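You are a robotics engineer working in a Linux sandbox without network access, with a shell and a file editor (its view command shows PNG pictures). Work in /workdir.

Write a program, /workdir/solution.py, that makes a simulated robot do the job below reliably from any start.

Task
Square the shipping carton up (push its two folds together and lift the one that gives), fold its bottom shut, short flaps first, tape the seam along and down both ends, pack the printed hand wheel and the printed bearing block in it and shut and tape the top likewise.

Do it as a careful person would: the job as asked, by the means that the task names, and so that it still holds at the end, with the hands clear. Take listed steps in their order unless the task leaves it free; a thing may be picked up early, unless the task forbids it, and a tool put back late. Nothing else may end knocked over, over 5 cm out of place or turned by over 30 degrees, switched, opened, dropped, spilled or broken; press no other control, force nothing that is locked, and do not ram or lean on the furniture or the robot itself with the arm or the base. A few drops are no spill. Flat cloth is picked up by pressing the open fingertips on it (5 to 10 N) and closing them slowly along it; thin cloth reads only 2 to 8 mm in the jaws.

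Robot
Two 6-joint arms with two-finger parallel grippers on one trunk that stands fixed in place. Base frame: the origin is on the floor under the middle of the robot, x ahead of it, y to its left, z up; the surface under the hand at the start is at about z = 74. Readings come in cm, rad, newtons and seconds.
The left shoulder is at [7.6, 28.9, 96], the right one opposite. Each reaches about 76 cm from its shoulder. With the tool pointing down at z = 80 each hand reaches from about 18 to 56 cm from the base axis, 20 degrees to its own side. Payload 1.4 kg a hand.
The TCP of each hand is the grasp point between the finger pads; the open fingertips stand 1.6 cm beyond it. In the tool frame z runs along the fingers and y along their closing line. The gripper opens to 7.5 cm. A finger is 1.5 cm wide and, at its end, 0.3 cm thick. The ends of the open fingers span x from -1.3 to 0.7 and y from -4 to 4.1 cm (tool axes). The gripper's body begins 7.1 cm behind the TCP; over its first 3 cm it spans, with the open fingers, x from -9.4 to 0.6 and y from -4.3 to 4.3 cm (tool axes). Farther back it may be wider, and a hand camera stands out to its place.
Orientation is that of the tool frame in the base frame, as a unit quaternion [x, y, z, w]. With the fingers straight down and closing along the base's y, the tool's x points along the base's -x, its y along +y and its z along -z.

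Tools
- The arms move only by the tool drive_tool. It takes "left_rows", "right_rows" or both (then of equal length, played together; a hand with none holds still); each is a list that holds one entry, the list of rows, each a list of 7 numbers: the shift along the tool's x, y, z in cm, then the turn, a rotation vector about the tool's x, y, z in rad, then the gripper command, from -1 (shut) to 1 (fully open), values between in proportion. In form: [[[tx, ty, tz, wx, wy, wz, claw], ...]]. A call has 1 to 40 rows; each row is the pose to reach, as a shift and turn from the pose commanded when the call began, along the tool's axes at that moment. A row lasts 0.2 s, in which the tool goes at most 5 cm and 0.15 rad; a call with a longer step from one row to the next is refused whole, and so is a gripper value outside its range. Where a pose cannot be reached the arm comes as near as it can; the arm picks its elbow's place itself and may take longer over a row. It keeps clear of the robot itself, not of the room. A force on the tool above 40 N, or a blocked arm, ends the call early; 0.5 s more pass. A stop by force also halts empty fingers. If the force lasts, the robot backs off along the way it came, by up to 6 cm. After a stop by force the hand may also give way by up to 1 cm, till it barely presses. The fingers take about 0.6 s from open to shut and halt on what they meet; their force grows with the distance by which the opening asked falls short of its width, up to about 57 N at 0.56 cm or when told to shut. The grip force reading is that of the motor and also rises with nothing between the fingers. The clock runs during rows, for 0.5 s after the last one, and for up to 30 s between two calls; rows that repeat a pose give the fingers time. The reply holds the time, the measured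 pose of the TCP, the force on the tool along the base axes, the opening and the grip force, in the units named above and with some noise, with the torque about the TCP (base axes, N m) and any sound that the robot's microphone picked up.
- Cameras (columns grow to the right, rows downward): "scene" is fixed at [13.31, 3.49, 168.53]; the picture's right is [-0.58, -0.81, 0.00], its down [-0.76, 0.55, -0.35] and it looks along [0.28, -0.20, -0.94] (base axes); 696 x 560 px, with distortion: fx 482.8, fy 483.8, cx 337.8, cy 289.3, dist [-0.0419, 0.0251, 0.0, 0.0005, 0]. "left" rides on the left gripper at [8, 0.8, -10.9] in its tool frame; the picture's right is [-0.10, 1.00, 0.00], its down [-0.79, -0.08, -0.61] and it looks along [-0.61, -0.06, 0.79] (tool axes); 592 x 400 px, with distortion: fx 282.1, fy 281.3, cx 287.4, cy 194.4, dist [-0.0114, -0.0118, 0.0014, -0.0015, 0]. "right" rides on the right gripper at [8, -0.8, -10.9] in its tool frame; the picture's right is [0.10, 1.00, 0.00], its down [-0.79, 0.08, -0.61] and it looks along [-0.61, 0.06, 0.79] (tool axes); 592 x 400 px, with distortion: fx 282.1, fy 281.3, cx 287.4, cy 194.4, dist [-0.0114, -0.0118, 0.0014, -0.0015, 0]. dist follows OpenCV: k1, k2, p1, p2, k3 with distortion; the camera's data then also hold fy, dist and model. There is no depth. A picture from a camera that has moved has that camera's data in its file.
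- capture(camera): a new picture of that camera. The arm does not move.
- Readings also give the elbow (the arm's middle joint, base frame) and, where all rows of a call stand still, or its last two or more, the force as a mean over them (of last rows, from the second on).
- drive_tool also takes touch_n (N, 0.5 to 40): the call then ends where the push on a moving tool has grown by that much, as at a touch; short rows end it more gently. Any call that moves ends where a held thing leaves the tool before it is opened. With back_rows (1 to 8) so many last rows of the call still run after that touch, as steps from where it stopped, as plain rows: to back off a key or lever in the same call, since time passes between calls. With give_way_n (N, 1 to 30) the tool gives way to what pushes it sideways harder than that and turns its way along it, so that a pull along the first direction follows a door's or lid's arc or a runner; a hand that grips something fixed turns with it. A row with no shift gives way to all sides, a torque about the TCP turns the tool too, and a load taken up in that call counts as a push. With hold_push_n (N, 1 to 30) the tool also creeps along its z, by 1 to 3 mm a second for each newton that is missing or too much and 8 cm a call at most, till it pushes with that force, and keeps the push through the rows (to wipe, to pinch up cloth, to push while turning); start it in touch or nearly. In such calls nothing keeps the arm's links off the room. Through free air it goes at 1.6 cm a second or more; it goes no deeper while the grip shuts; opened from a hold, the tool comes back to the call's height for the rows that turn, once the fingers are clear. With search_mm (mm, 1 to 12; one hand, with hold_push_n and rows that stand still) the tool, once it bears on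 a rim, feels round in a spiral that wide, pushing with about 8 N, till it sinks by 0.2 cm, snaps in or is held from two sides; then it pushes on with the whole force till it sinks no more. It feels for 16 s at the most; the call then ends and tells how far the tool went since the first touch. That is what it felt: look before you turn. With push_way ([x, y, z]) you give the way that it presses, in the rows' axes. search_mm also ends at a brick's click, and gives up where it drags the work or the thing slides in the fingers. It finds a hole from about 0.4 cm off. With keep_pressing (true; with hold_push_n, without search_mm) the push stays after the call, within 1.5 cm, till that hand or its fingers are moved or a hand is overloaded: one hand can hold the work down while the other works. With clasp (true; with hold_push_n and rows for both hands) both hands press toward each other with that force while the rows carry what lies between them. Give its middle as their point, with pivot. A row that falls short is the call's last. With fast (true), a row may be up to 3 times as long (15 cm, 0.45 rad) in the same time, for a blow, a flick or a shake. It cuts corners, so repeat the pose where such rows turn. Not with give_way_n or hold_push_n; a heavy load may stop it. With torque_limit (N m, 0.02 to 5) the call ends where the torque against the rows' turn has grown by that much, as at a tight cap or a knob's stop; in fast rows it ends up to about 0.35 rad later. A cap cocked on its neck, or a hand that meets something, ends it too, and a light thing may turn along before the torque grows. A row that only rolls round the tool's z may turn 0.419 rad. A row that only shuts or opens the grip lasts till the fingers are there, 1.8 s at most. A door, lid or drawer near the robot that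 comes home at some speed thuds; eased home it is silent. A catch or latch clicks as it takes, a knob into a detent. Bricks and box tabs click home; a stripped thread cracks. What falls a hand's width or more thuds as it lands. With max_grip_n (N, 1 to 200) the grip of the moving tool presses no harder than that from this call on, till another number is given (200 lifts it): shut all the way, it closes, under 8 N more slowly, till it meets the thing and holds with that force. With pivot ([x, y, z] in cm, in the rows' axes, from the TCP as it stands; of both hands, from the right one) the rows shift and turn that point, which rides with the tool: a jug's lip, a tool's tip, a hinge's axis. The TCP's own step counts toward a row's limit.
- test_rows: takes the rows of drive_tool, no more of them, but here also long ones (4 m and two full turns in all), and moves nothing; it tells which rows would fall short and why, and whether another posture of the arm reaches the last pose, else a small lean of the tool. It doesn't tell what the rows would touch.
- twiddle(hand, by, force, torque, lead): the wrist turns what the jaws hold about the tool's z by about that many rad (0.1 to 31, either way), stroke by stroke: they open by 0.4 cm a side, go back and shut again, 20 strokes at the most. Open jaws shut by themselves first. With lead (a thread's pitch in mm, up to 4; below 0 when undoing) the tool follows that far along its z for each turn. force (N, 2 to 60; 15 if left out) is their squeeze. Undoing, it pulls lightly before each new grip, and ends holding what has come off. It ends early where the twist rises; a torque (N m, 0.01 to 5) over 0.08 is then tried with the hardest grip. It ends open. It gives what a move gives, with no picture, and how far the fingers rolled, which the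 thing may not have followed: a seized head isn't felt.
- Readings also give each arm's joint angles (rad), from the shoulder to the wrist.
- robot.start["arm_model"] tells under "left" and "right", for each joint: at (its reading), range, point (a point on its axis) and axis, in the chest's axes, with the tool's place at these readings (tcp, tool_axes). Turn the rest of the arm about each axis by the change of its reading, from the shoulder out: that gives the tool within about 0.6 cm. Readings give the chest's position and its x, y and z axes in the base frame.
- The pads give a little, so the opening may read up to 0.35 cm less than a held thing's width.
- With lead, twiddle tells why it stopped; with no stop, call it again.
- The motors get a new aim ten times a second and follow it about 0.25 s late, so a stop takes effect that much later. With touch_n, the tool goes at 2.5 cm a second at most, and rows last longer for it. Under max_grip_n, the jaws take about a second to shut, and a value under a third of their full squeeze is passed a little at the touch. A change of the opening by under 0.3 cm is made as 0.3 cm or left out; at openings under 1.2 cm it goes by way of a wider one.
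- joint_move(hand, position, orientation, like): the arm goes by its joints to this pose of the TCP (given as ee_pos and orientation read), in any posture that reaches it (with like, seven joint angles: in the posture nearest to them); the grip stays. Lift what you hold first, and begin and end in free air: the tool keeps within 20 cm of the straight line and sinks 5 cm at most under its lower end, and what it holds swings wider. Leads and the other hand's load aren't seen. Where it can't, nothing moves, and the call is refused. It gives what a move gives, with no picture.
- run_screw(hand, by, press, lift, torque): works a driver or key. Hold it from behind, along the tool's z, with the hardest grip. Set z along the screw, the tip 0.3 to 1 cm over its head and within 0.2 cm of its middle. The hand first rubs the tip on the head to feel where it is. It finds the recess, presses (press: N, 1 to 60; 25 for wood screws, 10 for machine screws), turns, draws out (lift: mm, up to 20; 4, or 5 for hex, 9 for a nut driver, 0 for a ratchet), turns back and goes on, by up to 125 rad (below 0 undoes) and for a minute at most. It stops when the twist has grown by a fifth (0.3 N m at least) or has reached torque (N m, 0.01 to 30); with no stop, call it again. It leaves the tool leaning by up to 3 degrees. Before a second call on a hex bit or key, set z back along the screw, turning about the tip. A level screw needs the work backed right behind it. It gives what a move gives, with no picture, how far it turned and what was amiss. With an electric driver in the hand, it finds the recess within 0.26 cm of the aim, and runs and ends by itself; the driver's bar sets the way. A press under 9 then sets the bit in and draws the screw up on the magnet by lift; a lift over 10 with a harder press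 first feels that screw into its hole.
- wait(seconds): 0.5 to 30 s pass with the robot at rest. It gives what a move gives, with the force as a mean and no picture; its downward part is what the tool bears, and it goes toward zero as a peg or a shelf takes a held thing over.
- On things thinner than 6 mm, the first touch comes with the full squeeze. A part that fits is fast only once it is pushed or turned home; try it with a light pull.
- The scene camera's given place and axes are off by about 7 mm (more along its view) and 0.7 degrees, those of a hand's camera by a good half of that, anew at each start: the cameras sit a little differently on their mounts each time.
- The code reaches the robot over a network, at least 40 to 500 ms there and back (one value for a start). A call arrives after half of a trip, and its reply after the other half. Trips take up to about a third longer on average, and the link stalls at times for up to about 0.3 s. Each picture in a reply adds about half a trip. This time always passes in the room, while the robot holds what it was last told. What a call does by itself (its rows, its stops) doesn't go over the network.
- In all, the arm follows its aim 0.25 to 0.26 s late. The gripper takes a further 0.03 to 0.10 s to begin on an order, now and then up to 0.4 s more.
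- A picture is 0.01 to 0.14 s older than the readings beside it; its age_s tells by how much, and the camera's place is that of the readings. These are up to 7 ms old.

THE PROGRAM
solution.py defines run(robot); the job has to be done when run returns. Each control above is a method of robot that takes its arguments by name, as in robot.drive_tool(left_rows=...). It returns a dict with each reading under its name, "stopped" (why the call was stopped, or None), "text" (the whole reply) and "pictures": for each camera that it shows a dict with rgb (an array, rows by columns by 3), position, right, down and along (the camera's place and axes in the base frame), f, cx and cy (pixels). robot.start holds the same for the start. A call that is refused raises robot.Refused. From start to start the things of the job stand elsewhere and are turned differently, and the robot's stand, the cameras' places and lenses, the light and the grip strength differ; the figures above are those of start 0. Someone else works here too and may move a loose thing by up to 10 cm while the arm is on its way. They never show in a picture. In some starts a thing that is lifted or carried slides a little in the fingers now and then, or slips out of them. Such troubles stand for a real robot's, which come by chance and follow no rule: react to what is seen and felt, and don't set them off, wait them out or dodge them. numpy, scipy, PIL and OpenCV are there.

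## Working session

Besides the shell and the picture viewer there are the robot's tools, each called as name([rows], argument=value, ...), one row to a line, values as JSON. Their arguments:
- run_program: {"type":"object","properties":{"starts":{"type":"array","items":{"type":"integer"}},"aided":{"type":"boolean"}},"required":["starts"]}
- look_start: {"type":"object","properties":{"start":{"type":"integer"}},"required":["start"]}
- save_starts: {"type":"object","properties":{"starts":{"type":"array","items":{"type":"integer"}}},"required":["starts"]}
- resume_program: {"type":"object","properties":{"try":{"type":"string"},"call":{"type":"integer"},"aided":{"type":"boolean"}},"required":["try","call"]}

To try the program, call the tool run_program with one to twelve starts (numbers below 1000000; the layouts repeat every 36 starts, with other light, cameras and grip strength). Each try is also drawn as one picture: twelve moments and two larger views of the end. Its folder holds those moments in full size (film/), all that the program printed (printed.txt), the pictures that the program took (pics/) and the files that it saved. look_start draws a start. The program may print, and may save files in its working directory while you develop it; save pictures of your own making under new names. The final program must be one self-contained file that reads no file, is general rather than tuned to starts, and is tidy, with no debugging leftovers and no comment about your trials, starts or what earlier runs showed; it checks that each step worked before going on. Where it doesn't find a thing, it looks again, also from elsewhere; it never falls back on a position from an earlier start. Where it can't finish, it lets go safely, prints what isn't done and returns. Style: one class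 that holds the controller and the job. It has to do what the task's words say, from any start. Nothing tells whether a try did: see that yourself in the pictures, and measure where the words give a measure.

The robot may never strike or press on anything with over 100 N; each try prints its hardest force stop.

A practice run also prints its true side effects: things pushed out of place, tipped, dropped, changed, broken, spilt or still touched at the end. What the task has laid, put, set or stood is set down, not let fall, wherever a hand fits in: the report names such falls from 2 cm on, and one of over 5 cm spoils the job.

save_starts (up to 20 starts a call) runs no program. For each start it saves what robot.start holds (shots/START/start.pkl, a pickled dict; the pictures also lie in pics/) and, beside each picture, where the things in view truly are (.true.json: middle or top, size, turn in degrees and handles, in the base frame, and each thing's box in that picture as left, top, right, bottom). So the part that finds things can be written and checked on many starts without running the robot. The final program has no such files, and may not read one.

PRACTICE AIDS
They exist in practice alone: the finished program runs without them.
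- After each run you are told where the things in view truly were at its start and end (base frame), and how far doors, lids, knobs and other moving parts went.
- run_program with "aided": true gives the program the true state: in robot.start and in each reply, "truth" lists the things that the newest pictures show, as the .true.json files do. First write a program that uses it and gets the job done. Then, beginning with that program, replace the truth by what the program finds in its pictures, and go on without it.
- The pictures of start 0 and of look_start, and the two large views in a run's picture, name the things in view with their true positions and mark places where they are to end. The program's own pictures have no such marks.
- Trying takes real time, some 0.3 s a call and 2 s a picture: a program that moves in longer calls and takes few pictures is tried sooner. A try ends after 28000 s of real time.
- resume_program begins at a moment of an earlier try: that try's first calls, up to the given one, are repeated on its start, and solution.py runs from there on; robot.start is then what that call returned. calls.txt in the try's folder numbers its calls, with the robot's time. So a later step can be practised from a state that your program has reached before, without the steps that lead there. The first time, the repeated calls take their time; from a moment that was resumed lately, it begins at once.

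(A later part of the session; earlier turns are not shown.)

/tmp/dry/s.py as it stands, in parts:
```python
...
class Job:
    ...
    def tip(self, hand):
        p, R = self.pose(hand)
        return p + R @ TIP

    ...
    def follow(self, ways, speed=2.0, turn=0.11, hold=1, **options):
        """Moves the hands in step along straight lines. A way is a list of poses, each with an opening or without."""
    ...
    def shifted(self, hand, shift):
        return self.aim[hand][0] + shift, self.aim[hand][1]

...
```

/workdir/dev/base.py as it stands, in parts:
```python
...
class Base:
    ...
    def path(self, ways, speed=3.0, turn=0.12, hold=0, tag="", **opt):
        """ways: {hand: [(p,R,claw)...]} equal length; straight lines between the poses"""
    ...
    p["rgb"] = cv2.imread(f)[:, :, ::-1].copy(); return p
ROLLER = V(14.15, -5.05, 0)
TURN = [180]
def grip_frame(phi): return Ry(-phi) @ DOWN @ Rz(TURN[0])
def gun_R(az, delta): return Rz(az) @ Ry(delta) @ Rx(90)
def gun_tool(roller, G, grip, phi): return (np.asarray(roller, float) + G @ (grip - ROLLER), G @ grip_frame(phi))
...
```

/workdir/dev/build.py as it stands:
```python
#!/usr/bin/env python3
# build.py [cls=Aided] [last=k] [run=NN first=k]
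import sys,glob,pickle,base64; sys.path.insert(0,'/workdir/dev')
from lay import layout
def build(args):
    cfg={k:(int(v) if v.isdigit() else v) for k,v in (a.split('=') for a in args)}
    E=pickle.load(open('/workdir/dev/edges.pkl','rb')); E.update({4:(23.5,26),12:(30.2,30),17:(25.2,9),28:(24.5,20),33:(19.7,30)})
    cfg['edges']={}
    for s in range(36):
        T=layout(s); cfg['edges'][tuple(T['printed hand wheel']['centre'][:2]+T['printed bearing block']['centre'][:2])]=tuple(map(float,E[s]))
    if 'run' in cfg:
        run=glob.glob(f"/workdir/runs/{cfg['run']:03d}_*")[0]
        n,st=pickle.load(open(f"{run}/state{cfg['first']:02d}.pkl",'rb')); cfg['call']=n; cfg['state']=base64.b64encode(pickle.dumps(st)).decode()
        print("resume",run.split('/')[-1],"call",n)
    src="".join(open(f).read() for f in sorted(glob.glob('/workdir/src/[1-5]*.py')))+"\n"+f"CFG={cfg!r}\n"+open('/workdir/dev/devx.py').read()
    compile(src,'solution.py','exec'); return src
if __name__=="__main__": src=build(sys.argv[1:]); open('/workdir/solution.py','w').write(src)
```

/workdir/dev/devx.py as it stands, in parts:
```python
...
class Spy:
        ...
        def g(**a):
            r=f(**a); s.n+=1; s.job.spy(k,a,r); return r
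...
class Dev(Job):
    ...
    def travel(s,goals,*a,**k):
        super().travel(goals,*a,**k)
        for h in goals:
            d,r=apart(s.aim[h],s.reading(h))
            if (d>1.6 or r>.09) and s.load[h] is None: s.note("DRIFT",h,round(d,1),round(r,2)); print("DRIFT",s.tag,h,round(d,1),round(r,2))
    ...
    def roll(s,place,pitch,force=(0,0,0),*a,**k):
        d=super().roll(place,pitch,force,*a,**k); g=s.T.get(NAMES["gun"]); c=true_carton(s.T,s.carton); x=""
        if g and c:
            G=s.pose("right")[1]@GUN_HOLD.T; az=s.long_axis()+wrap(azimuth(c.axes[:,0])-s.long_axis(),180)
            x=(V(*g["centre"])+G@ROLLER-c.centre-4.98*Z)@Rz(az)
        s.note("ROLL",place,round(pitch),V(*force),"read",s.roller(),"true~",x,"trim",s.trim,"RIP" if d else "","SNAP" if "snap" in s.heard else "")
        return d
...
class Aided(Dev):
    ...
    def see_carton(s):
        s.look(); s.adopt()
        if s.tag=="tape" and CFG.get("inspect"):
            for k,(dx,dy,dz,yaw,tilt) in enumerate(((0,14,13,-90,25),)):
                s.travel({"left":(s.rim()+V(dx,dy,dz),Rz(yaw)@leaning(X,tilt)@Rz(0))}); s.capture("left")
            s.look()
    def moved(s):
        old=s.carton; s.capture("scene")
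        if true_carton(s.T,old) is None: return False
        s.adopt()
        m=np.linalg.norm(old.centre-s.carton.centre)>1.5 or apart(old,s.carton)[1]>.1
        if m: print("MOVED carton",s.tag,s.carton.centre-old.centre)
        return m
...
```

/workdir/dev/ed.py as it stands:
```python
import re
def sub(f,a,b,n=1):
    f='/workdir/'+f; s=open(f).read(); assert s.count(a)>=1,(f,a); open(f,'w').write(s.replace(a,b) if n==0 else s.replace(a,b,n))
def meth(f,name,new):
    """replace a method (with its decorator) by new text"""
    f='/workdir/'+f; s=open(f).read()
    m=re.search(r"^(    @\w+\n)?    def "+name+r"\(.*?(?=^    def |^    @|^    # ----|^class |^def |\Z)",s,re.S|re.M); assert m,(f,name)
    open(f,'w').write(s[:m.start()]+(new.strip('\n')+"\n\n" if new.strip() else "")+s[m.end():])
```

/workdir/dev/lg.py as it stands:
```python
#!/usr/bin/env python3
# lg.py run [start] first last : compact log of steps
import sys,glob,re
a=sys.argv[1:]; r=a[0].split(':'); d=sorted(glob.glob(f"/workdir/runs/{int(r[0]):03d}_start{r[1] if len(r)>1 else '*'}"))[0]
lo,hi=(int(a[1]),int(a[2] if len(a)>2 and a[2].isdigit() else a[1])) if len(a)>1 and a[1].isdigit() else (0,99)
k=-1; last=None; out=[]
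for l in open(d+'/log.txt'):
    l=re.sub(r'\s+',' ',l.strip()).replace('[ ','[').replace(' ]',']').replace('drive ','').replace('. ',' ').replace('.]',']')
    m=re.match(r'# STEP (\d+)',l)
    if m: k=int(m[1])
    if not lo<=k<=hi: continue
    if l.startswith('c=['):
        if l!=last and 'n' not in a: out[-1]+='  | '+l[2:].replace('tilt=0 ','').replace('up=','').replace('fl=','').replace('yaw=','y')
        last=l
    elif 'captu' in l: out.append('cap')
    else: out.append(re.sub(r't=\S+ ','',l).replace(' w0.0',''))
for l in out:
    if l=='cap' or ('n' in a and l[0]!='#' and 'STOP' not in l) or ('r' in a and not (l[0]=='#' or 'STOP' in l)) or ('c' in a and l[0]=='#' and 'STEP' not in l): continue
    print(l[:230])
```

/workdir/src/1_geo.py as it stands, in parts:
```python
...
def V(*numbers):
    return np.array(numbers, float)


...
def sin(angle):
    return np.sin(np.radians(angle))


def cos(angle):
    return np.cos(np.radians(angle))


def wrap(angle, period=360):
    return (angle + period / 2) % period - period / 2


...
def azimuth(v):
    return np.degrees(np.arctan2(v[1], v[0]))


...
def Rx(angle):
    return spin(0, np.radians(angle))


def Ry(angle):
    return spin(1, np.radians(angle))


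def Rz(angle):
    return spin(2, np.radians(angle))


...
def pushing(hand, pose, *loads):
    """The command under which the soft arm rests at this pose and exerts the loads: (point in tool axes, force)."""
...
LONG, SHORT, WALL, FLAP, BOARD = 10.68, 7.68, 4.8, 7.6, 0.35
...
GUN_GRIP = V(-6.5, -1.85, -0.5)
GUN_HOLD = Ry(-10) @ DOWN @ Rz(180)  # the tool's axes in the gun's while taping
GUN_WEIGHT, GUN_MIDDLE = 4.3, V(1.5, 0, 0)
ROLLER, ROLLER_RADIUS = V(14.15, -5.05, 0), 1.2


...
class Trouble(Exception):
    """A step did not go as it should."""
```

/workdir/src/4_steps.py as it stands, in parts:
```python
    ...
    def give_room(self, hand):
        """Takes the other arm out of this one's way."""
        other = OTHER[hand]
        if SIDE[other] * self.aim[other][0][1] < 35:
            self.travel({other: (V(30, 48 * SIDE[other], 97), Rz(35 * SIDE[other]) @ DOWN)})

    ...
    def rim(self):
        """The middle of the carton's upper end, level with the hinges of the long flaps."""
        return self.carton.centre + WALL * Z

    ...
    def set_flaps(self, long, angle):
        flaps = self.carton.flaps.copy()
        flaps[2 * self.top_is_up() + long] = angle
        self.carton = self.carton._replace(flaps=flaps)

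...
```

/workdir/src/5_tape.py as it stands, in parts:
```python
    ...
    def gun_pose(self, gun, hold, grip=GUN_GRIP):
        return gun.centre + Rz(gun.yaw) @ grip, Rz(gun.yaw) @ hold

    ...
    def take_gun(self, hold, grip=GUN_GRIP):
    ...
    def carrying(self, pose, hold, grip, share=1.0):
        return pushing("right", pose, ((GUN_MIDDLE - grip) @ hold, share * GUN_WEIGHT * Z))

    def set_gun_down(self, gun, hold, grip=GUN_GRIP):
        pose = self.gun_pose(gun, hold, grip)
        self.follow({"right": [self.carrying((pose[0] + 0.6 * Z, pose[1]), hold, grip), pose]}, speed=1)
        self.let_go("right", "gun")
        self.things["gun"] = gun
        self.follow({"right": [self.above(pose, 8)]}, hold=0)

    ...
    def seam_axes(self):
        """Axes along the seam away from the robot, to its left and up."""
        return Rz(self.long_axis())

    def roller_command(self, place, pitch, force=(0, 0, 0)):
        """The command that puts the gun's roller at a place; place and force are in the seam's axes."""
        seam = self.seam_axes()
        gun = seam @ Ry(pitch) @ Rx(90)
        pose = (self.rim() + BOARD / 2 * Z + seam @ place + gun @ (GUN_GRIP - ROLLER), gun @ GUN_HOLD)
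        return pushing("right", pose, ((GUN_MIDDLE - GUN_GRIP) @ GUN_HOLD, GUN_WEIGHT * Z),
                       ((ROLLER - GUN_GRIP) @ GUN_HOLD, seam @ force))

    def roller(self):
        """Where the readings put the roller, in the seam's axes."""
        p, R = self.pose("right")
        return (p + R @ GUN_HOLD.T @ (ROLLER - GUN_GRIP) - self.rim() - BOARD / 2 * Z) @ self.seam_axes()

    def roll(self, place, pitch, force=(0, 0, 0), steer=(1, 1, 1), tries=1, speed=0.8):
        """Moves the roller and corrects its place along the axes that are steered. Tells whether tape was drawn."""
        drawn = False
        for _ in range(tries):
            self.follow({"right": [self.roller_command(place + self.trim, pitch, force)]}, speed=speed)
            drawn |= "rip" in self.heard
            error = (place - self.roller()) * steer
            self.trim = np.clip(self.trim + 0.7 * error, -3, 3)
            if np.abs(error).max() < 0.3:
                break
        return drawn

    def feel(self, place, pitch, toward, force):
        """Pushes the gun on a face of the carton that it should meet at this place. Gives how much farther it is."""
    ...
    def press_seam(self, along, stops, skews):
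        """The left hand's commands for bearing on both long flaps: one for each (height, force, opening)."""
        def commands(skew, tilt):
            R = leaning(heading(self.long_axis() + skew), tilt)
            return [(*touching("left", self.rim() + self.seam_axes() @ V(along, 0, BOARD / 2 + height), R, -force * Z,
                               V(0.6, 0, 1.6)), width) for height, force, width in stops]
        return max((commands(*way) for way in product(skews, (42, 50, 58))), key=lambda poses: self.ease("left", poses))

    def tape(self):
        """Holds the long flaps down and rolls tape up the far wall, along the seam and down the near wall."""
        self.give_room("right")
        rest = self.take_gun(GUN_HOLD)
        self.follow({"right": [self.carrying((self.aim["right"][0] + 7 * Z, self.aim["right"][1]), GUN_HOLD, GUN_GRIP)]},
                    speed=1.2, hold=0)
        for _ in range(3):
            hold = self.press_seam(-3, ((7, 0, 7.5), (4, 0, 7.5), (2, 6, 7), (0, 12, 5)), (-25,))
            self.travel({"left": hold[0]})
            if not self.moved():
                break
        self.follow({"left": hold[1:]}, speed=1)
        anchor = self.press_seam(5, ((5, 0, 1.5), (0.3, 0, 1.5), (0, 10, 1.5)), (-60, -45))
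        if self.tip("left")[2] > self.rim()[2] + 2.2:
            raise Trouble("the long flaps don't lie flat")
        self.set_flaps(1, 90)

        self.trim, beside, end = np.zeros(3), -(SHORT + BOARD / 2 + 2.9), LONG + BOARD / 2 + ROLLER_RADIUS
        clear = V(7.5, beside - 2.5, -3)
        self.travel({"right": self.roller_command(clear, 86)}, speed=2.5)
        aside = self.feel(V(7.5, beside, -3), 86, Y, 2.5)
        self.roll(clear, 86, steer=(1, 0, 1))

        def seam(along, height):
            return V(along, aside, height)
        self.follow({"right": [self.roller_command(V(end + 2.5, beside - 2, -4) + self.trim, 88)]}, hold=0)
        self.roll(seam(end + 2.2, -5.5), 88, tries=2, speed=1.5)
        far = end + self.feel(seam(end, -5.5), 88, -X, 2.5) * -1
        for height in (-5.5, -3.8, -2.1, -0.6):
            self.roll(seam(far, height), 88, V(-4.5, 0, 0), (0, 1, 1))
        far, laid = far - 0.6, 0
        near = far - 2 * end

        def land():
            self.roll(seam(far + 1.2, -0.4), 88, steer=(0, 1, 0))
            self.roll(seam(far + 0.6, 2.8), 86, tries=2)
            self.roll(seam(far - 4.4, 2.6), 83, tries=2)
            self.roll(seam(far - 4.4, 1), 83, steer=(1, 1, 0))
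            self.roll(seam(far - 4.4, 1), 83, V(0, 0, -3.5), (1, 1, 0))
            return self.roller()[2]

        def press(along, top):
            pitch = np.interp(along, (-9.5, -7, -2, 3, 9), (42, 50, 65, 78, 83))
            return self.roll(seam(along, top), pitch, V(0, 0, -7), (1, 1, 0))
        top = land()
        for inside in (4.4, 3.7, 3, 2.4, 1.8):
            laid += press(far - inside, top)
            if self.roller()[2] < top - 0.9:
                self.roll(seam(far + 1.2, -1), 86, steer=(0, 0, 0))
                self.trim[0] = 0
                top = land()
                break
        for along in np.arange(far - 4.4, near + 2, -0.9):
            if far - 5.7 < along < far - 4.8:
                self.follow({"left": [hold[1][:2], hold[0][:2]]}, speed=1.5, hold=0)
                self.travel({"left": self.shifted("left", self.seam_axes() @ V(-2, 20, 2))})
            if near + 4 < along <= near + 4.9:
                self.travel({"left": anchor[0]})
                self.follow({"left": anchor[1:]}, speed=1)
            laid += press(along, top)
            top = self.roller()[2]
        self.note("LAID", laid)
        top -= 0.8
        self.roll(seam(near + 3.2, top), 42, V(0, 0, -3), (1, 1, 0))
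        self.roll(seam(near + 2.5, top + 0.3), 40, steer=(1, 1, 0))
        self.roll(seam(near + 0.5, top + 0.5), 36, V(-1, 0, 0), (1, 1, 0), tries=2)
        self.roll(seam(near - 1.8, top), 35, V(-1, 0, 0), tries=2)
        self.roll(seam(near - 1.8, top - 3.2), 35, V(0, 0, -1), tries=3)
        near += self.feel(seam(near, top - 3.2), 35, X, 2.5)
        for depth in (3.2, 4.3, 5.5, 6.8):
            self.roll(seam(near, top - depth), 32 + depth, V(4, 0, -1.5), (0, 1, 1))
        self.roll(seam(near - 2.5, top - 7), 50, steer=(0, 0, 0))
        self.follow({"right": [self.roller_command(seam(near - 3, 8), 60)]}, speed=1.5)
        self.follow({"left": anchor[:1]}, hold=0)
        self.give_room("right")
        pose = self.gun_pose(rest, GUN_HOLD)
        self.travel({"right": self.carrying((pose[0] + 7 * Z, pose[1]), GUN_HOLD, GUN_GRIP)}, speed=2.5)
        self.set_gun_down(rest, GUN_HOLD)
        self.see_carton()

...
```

```bash
cd /workdir; python3 - <<'E'
import sys,re,pickle,numpy as np; sys.path.insert(0,'dev')
from ed import *
f='src/5_tape.py'
meth(f,'roller_command','''
    def roller_command(self, place, pitch, force=(0, 0, 0)):
        """The command that puts the gun's roller at a place; place and force are in the seam's axes."""
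        seam = self.seam_axes()
        gun = seam @ Ry(pitch) @ Rx(90)
        pose = (self.rim() + BOARD / 2 * Z + seam @ (place + self.trim + self.aside * Y) + gun @ (GUN_GRIP - ROLLER),
                gun @ GUN_HOLD)
        return pushing("right", pose, ((GUN_MIDDLE - GUN_GRIP) @ GUN_HOLD, GUN_WEIGHT * Z),
                       ((ROLLER - GUN_GRIP) @ GUN_HOLD, seam @ force))
''')
meth(f,'roller','''
    def roller(self):
        """Where the readings put the roller, in the seam's axes."""
        p, R = self.pose("right")
        return (p + R @ GUN_HOLD.T @ (ROLLER - GUN_GRIP) - self.rim() - BOARD / 2 * Z) @ self.seam_axes() - self.aside * Y
''')
meth(f,'roll','''
    def roll(self, place, pitch, force=(0, 0, 0), steer=(1, 1, 1), tries=1, speed=0.8):
        """Moves the roller and corrects its place along the axes that are steered. Counts the rips of drawn tape."""
        rips = 0
        for _ in range(tries):
            self.follow({"right": [self.roller_command(place, pitch, force)]}, speed=speed)
            rips += self.heard.count("rip")
            error = (place - self.roller()) * steer
            self.trim = np.clip(self.trim + 0.7 * error, -2.5, 2.5)
            if np.abs(error).max() < 0.3:
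                break
        return rips
''')
meth(f,'tape','''
    def tape(self):
        """Holds the long flaps down and rolls tape up the far wall, along the seam and down the near wall."""
        self.give_room("right")
        rest = self.take_gun(GUN_HOLD)
        self.follow({"right": [self.carrying((self.aim["right"][0] + 7 * Z, self.aim["right"][1]), GUN_HOLD, GUN_GRIP)]},
                    speed=1.2, hold=0)
        for _ in range(3):
            hold = self.press_seam(-3, ((7, 0, 7.5), (4, 0, 7.5), (2, 6, 7), (0, 15, 5)), (-25,))
            self.travel({"left": hold[0]})
            if not self.moved():
                break
        self.follow({"left": hold[1:]}, speed=1)
        if self.tip("left")[2] > self.rim()[2] + 2.4:
            raise Trouble("the long flaps don't lie flat")
        self.set_flaps(1, 90)
        far = self.tape_far_wall()
        top = self.tape_far_end(far)
        self.follow({"left": [hold[1][:2], hold[0][:2]]}, speed=1.5, hold=0)
        self.travel({"left": self.shifted("left", self.seam_axes() @ V(-2, 20, 2))})
        near = far - 2 * REACH
        top = self.tape_top(np.arange(far - 4.4, near + 2, -0.9), top)
        anchor = self.press_seam(5, ((5, 0, 1.5), (0.3, 0, 1.5), (0, 8, 1.5), (0, 17, 1.5)), (-60, -45))
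        self.roll(V(near + 3.2, 0, top), 42, -3 * Z, (1, 1, 0))
        self.roll(V(near + 3, 0, top), 40, steer=(1, 1, 0))
        self.travel({"left": anchor[0]})
        self.follow({"left": anchor[1:]}, speed=1)
        self.tape_near_wall(near, top)
        self.follow({"left": anchor[1::-1]}, hold=0)
        self.give_room("right")
        pose = self.gun_pose(rest, GUN_HOLD)
        self.travel({"right": self.carrying((pose[0] + 7 * Z, pose[1]), GUN_HOLD, GUN_GRIP)}, speed=2.5)
        self.set_gun_down(rest, GUN_HOLD)
        self.see_carton()

    def tape_wall(self, along, heights, pitch, force):
        """Rolls up or down a wall, and again a little to the side until both pieces of the leg have stuck."""
        rips, middle = 0, self.aside
        for attempt, offset in enumerate(OFFSETS):
            self.aside = middle + offset
            for height in heights[::-1] + heights if attempt else heights:
                rips += self.roll(V(along, 0, height), pitch, force, (0, 1, 1))
            if rips >= 2:
                return True
        self.aside = middle
        return False

    def tape_far_wall(self):
        """Feels for the carton's side and far wall, and tapes that wall. Gives the roller's place on it."""
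        self.trim, self.aside, beside = np.zeros(3), 0.0, -(SHORT + BOARD / 2 + 3.4)
        clear = V(7.5, beside - 2.5, -3)
        self.travel({"right": self.roller_command(clear, 86)}, speed=2.5)
        aside = self.feel(V(7.5, beside, -3), 86, Y, 2.5)
        self.roll(clear, 86, steer=(1, 0, 1))
        self.follow({"right": [self.roller_command(V(REACH + 2.5, beside - 2, -4), 88)]}, hold=0)
        self.aside = aside
        self.roll(V(REACH + 2.5, 0, -5.5), 88, tries=2, speed=1.5)
        far = REACH - self.feel(V(REACH, 0, -5.5), 88, -X, 2.5)
        self.tape_wall(far, [-5.6, -4, -2.4, -1], 88, -4.5 * X)
        return far - 0.6

    def tape_far_end(self, far):
        """Lifts the roller over the far edge, sets it down and rolls back to that edge. Gives the height of the top."""
        def land():
            self.roll(V(far + 1.2, 0, -0.8), 88, steer=(0, 1, 0))
            self.roll(V(far + 0.6, 0, 2.8), 86, tries=2)
            self.roll(V(far - 4.4, 0, 2.6), 83, tries=2)
            self.roll(V(far - 4.4, 0, 1), 83, steer=(1, 1, 0))
            self.roll(V(far - 4.4, 0, 1), 83, -3.5 * Z, (1, 1, 0))
            return self.roller()[2]
        top = land()
        for inside in (4.4, 3.6, 2.9, 2.3, 1.8):
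            self.roll(V(far - inside, 0, top), 83, -7 * Z, (1, 1, 0))
            if self.roller()[2] < top - 0.9:
                self.trim[0] = 0
                return land()
        return top

    def tape_top(self, stops, top):
        """Rolls along the seam. Where the tape stops ripping, it goes back and tries a little to the side."""
        k, last, attempt, middle = 0, 1, 0, self.aside
        while k < len(stops):
            pitch = np.interp(stops[k], (-9.5, -7, -2, 3, 9), (42, 50, 65, 78, 83))
            if self.roll(V(stops[k], 0, top), pitch, -7 * Z, (1, 1, 0)) and k >= last:
                last, attempt, middle = k, 0, self.aside
            top = self.roller()[2]
            k += 1
            if k - last > 3:
                attempt = (attempt + 1) % len(OFFSETS)
                self.aside = middle + OFFSETS[attempt]
                k, last = (last + 1, last) if attempt else (k, k - 1)
        return top - 0.7

    def tape_near_wall(self, near, top):
        """Takes the roller over the near edge and down that wall, and snaps the tape."""
        self.roll(V(near + 0.5, 0, top + 0.6), 36, -X, (1, 1, 0))
        for out in (2.8, 4):
            self.roll(V(near - out, 0, top), 35, -X, tries=2)
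            self.roll(V(near - out, 0, top - 3.4), 35, -Z, (1, 1, 0))
            if self.roller()[2] < top - 2.6:
                break
        near += self.feel(V(near - 0.5, 0, top - 3.4), 35, X, 2.5) - 0.5
        self.tape_wall(near, [top - depth for depth in (2.6, 4, 5.4, 6.6)], 36, V(4.2, 0, -1))
        self.roll(V(near - 2.5, 0, top - 7), 50, steer=(0, 0, 0))
        self.follow({"right": [self.roller_command(V(near - 3, 0, 8), 60)]}, speed=1.5)
''')
sub('src/1_geo.py','''ROLLER, ROLLER_RADIUS = V(14.15, -5.05, 0), 1.2
''','''ROLLER = V(14.15, -5.05, 0)
REACH = LONG + BOARD / 2 + 1.2  # from the carton's middle to the roller on an end wall
OFFSETS = (0, 0.8, -0.8, 1.5, -1.5)  # where to try beside the seam if the tape doesn't take
''')
sub('dev/devx.py','''            x=(V(*g["centre"])+G@ROLLER-c.centre-4.98*Z)@Rz(az)''','''            x=(V(*g["centre"])+G@ROLLER-c.centre-4.98*Z)@Rz(az)
            x[1]+=14.15*cos(pitch)*sin(wrap(g["yaw"]-azimuth(G[:,0]),180))*(pitch<80)''')
sub('dev/devx.py','''"trim",s.trim,"RIP" if d else ""''','''"as",round(s.aside,1),"RIP"*d''')
E
grep -n ROLLER_RADIUS src/*.py; python3 dev/build.py run=60 first=10
```

```text
resume 060_start27 call 113
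```

resume_program(try="060_start27", call=113, aided=true)

```text
start 27: the program ran to its end; ended at 507 s after 92 calls; force stops 0; side effects: none; picture: runs/063_start27/film.png
truly, at the start (base frame, cm): shipping carton middle [43.2, -5.5, 74.2], turned -90.0 degrees; printed hand wheel middle [33.0, 9.2, 75.5], turned 38.0 degrees; shipping carton inside top [39.0, -5.5, 81.8], turned -90.0 degrees; printed bearing block middle [57.3, 16.7, 75.7], turned 49.0 degrees; shipping carton back bottom flap middle [34.6, -20.5, 75.1], turned to 0.0 degrees (shut 90.0, open 0.0); shipping carton front bottom flap middle [34.6, -5.5, 74.2], turned to 0.0 degrees (shut 90.0, open 0.0); shipping carton left bottom flap middle [35.0, -2.5, 74.8], turned to 0.0 degrees (shut 90.0, open 0.0); shipping carton back wall middle [43.2, -20.5, 75.1], turned to 178.0 degrees (shut 90.0, open 0.0); shipping carton left wall middle [43.2, -2.5, 74.8], turned to 2.0 degrees (shut 90.0, open 0.0); shipping carton back top flap middle [51.8, -20.5, 75.1], turned to 0.0 degrees (shut 90.0, open 0.0); shipping carton front top flap middle [51.8, -5.5, 74.2], turned to 0.0 degrees (shut 90.0, open 0.0); shipping carton left top flap middle [51.4, -2.5, 74.8], turned to 0.0 degrees (shut 90.0, open 0.0); red tape gun middle [46.6, -44.1, 76.9], turned 10.0 degrees
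truly, at the end (base frame, cm): shipping carton middle [41.0, -2.3, 86.4], turned 169.0 degrees; printed hand wheel middle [33.2, 12.2, 75.5], turned 5.0 degrees; shipping carton inside top [39.5, -9.8, 90.6], turned 169.0 degrees; printed bearing block middle [57.3, 16.7, 75.7], turned 49.0 degrees; shipping carton back wall middle [37.7, -17.3, 86.4], turned to 91.2 degrees (shut 90.0, open 0.0); shipping carton front top flap middle [41.0, -2.4, 77.8], turned to 1.2 degrees (shut 90.0, open 0.0); shipping carton back top flap middle [37.7, -17.3, 77.8], turned to 0.5 degrees (shut 90.0, open 0.0); shipping carton back bottom flap middle [38.5, -13.6, 91.2], turned to 90.5 degrees (shut 90.0, open 0.0); shipping carton front bottom flap middle [40.2, -6.0, 91.2], turned to 90.4 degrees (shut 90.0, open 0.0); shipping carton left bottom flap middle [46.1, -11.1, 90.7], turned to 92.2 degrees (shut 90.0, open 0.0); shipping carton right bottom flap middle [32.6, -8.5, 90.5], turned to 94.1 degrees (shut 90.0, open 0.0); shipping carton right wall middle [28.9, -7.7, 86.4], turned to 88.8 degrees (shut 90.0, open 0.0); shipping carton left wall middle [49.8, -11.9, 86.4], turned to 88.8 degrees (shut 90.0, open 0.0); shipping carton right top flap middle [28.9, -7.7, 78.2], turned to 0.2 degrees (shut 90.0, open 0.0); shipping carton left top flap middle [49.9, -11.9, 78.2], turned to -1.3 degrees (shut 90.0, open 0.0); red tape gun middle [39.7, -41.7, 76.9], turned 29.0 degrees
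truly, parts that move: shipping carton back bottom flap turns from 90 (shut) to 0 (open) degrees: 0 at the start, 0 to 90.5 on the way, 90.5 at the end; shipping carton front bottom flap turns from 90 (shut) to 0 (open) degrees: 0 at the start, 0 to 90.5 on the way, 90.4 at the end; shipping carton left bottom flap turns from 90 (shut) to 0 (open) degrees: 0 at the start, 0 to 93.3 on the way, 92.2 at the end; shipping carton back wall turns from 90 (shut) to 0 (open) degrees: 178 at the start, 91.1 to 178 on the way, 91.2 at the end; shipping carton left wall turns from 90 (shut) to 0 (open) degrees: 2 at the start, 2 to 88.8 on the way, 88.8 at the end; shipping carton back top flap turns from 90 (shut) to 0 (open) degrees: 0 at the start, 0 to 1.3 on the way, 0.5 at the end; shipping carton front top flap turns from 90 (shut) to 0 (open) degrees: 0 at the start, -0.2 to 1.3 on the way, 1.2 at the end; shipping carton left top flap turns from 90 (shut) to 0 (open) degrees: 0 at the start, -1.3 to 0 on the way, -1.3 at the end
FAIL 11 tumble call 204: Trouble('carton lies otherwise c=[39.3 -9.8 86.4] up=-t yaw=-11 tilt=0 sh=89 fl=92 90 94 90|-1 1 0 -') @ tumble:904 > see_carton:1274 > adopt:1259
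```

```bash
cd /workdir; python3 dev/lg.py 63 10 r | sed 's/# ROLL //; s/read.*true~/~/' | head -70;  python3 dev/lg.py 63 11 14 c
```

```text
# STEP 10 tape
# SEEN c=[39.8 -11.2 86.4] up=-t yaw=-21 tilsh=87 fl=93 53 94 53|- 0 0 - WANT c=[39.8 -11.2 86.6] up=-t yaw=-21 tilsh=87 fl=90 53|0 0
[7.5 -11.3 -3] 86 [0 2.5 0] ~ [7.9 -10.7 -1.8] as 0.0
[7.5 -9.8 -3] 86 [0 2.5 0] ~ [7.9 -10 -2.1] as 0.0
# FEEL 1.92
[7.5 -13.8 -3] 86 [0 0 0] ~ [7.5 -13.7 -2.5] as 0.0
[14.6 0 -5.5] 88 [0 0 0] ~ [15.2 1.4 -5.4] as 1.9
[12.1 0 -5.5] 88 [-2.5 -0 -0] ~ [12.9 1.1 -5.3] as 1.9
# FEEL -0.9
[13 0 -5.6] 88 [-4.5 -0 -0] ~ [13 1 -5.7] as 1.9
[13 0 -4] 88 [-4.5 -0 -0] ~ [13.1 1 -4.4] as 1.9 RIP
[13 0 -2.4] 88 [-4.5 -0 -0] ~ [13.1 1 -2.5] as 1.9 RIP
[13 0 -1] 88 [-4.5 -0 -0] ~ [13.1 1 -1.1] as 1.9 RIP
[13.6 0 -0.8] 88 [0 0 0] ~ [13.8 1.2 -0.2] as 1.9
[13 0 2.8] 86 [0 0 0] ~ [13.1 1.3 3] as 1.9
[8 0 2.6] 83 [0 0 0] ~ [8.4 1 2.7] as 1.9
[8 0 1] 83 [0 0 0] ~ [8.8 1.5 1.7] as 1.9
[8 0 1] 83 [-0 -0 -3.5] ~ [8.1 1 1.1] as 1.9 RIP
[8 0 1.1] 83 [-0 -0 -7] ~ [8.2 1 1.1] as 1.9
[8.8 0 1.1] 83 [-0 -0 -7] ~ [8.1 1.1 1.1] as 1.9
[9.5 0 1.1] 83 [-0 -0 -7] ~ [8.3 1.3 1.1] as 1.9
[10.1 0 1.1] 83 [-0 -0 -7] ~ [9.3 1.4 1.1] as 1.9 RIP
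[10.6 0 1.1] 83 [-0 -0 -7] ~ [10.1 1.3 1.1] as 1.9
[8 0 1.1] 82 [-0 -0 -7] ~ [10.2 1.2 1.1] as 1.9
[7.1 0 1.2] 81 [-0 -0 -7] ~ [8.8 0.9 1.1] as 1.9 RIP
[6.2 0 1.3] 81 [-0 -0 -7] ~ [6.8 0.8 1.1] as 1.9 RIP
[5.3 0 1.3] 80 [-0 -0 -7] ~ [5.6 -0.4 1.1] as 1.9 RIP
[4.4 0 1.4] 79 [-0 -0 -7] ~ [4.5 -0.5 1.1] as 1.9
[3.5 0 1.4] 78 [-0 -0 -7] ~ [3.6 -0.7 1.1] as 1.9 RIP
[2.6 0 1.5] 77 [-0 -0 -7] ~ [2.5 -0.7 1.2] as 1.9
[1.7 0 1.5] 75 [-0 -0 -7] ~ [2 -0.6 1.1] as 1.9 RIP
[0.8 0 1.6] 72 [-0 -0 -7] ~ [0.7 -0.8 1.2] as 1.9
[-0.1 0 1.8] 70 [-0 -0 -7] ~ [-0.1 -0.7 1.2] as 1.9 RIP
[-1 0 1.9] 67 [-0 -0 -7] ~ [-1 -1 1.2] as 1.9
[-1.9 0 2] 65 [-0 -0 -7] ~ [-1.8 -1 1.2] as 1.9 RIP
[-2.8 0 2.1] 62 [-0 -0 -7] ~ [-2.6 -0.9 1.3] as 1.9
[-3.7 0 2.2] 60 [-0 -0 -7] ~ [-3.7 -0.9 1.2] as 1.9 RIP
[-4.6 0 2.3] 57 [-0 -0 -7] ~ [-4.6 -1 1.3] as 1.9
[-5.5 0 2.3] 54 [-0 -0 -7] ~ [-5.3 -1.1 1.2] as 1.9 RIP
[-6.4 0 2.3] 52 [-0 -0 -7] ~ [-6.2 -0.9 1.2] as 1.9
[-7.3 0 2.3] 49 [-0 -0 -7] ~ [-6.8 -0.8 1.1] as 1.9 RIP
[-8.2 0 2.3] 46 [-0 -0 -7] ~ [-8 -0.7 1] as 1.9
[-9.1 0 2.1] 43 [-0 -0 -7] ~ [-8.6 -0.6 1] as 1.9
[-8.6 0 1.3] 42 [-0 -0 -3] ~ [-8.6 0.3 1] as 1.9
[-8.8 0 1.3] 40 [0 0 0] ~ [-8.8 0.6 1] as 1.9
[-11.3 0 1.9] 36 [-1 -0 -0] ~ [-12 0.5 1] as 1.9
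[-14.6 0 1.3] 35 [-1 -0 -0] ~ [-14.3 0.1 0.6] as 1.9
[-14.6 0 -2.1] 35 [-0 -0 -1] ~ [-13.6 -0.7 -2.8] as 1.9
[-12.3 0 -2.1] 35 [2.5 0 0] ~ [-12.8 -0.4 -2.7] as 1.9 RIP
# FEEL -0.96
[-13.2 0 -1.3] 36 [4.2 0 -1] ~ [-13 -1.5 -1.9] as 1.9
[-13.2 0 -2.7] 36 [4.2 0 -1] ~ [-12.9 -1.1 -2.8] as 1.9
[-13.2 0 -4.1] 36 [4.2 0 -1] ~ [-12.9 -1 -4.1] as 1.9
[-13.2 0 -5.3] 36 [4.2 0 -1] ~ [-12.9 -1.1 -5.7] as 1.9 RIP
[-13.2 0 -5.3] 36 [4.2 0 -1] ~ [-12.9 -1 -6] as 2.7
[-13.2 0 -4.1] 36 [4.2 0 -1] ~ [-12.9 -0.8 -5.2] as 2.7
[-13.2 0 -2.7] 36 [4.2 0 -1] ~ [-12.9 -0.7 -3.3] as 2.7 RIP
[-13.2 0 -1.3] 36 [4.2 0 -1] ~ [-12.9 -0.6 -1.7] as 2.7 RIP
[-13.2 0 -1.3] 36 [4.2 0 -1] ~ [-12.8 -0.6 -1.7] as 2.7
[-13.2 0 -2.7] 36 [4.2 0 -1] ~ [-12.9 -0.1 -2.3] as 2.7
[-13.2 0 -4.1] 36 [4.2 0 -1] ~ [-12.9 -0.3 -4.1] as 2.7 RIP
[-13.2 0 -5.3] 36 [4.2 0 -1] ~ [-12.8 -0.3 -5.4] as 2.7 RIP
[-15.7 0 -5.7] 50 [0 0 0] ~ [-15.1 -0.6 -5.7] as 2.7
# SEEN c=[40.1 -10.7 86.4] up=-t yaw=-23 tilsh=89 fl=92 - - 90|-1 - - - WANT c=[39.8 -11.2 86.6] up=-t yaw=-21 tilsh=87 fl=90 90|0 0
# STEP 11 tumble
[199] l19 [44.9 1.6 86.7] F[1 -0.8 -0.6] w5.21 r19 [34.5 -23.1 86.8] F[0 -0.3 1.2] w5.18  | [40.1 -10.7 86.4] -t y-23 sh=89 92 90 94 90|-1 1 0 -
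[201] l8 [44 -1.5 86.8] F[7.2 12.3 -0.7] w5.21 r8 [36.2 -19.7 86.5] F[-5.2 -10.1 -3.4] w5.18  | [40.5 -11.3 86.4] -t y-24 sh=89 92 90 94 90|-1 1 0 -
[202] l33 [40.9 0.5 85.1] F[-0.5 10.3 1.1] w5.21 r33 [37.3 -18.8 84.8] F[-2.8 -8.6 1] w5.18  | [39.4 -9.8 86.4] -t y-12 sh=89 92 90 94 90|-1 1 0 -
[203] l7 [41.5 4.2 85.4] F[-4.4 0 1.3] w5.21 r7 [37.1 -22.2 85.4] F[-1.3 0.1 1.3] w5.18  | [39.3 -9.8 86.4] -t y-11 sh=89 92 90 94 90|-1 1 0 -
```

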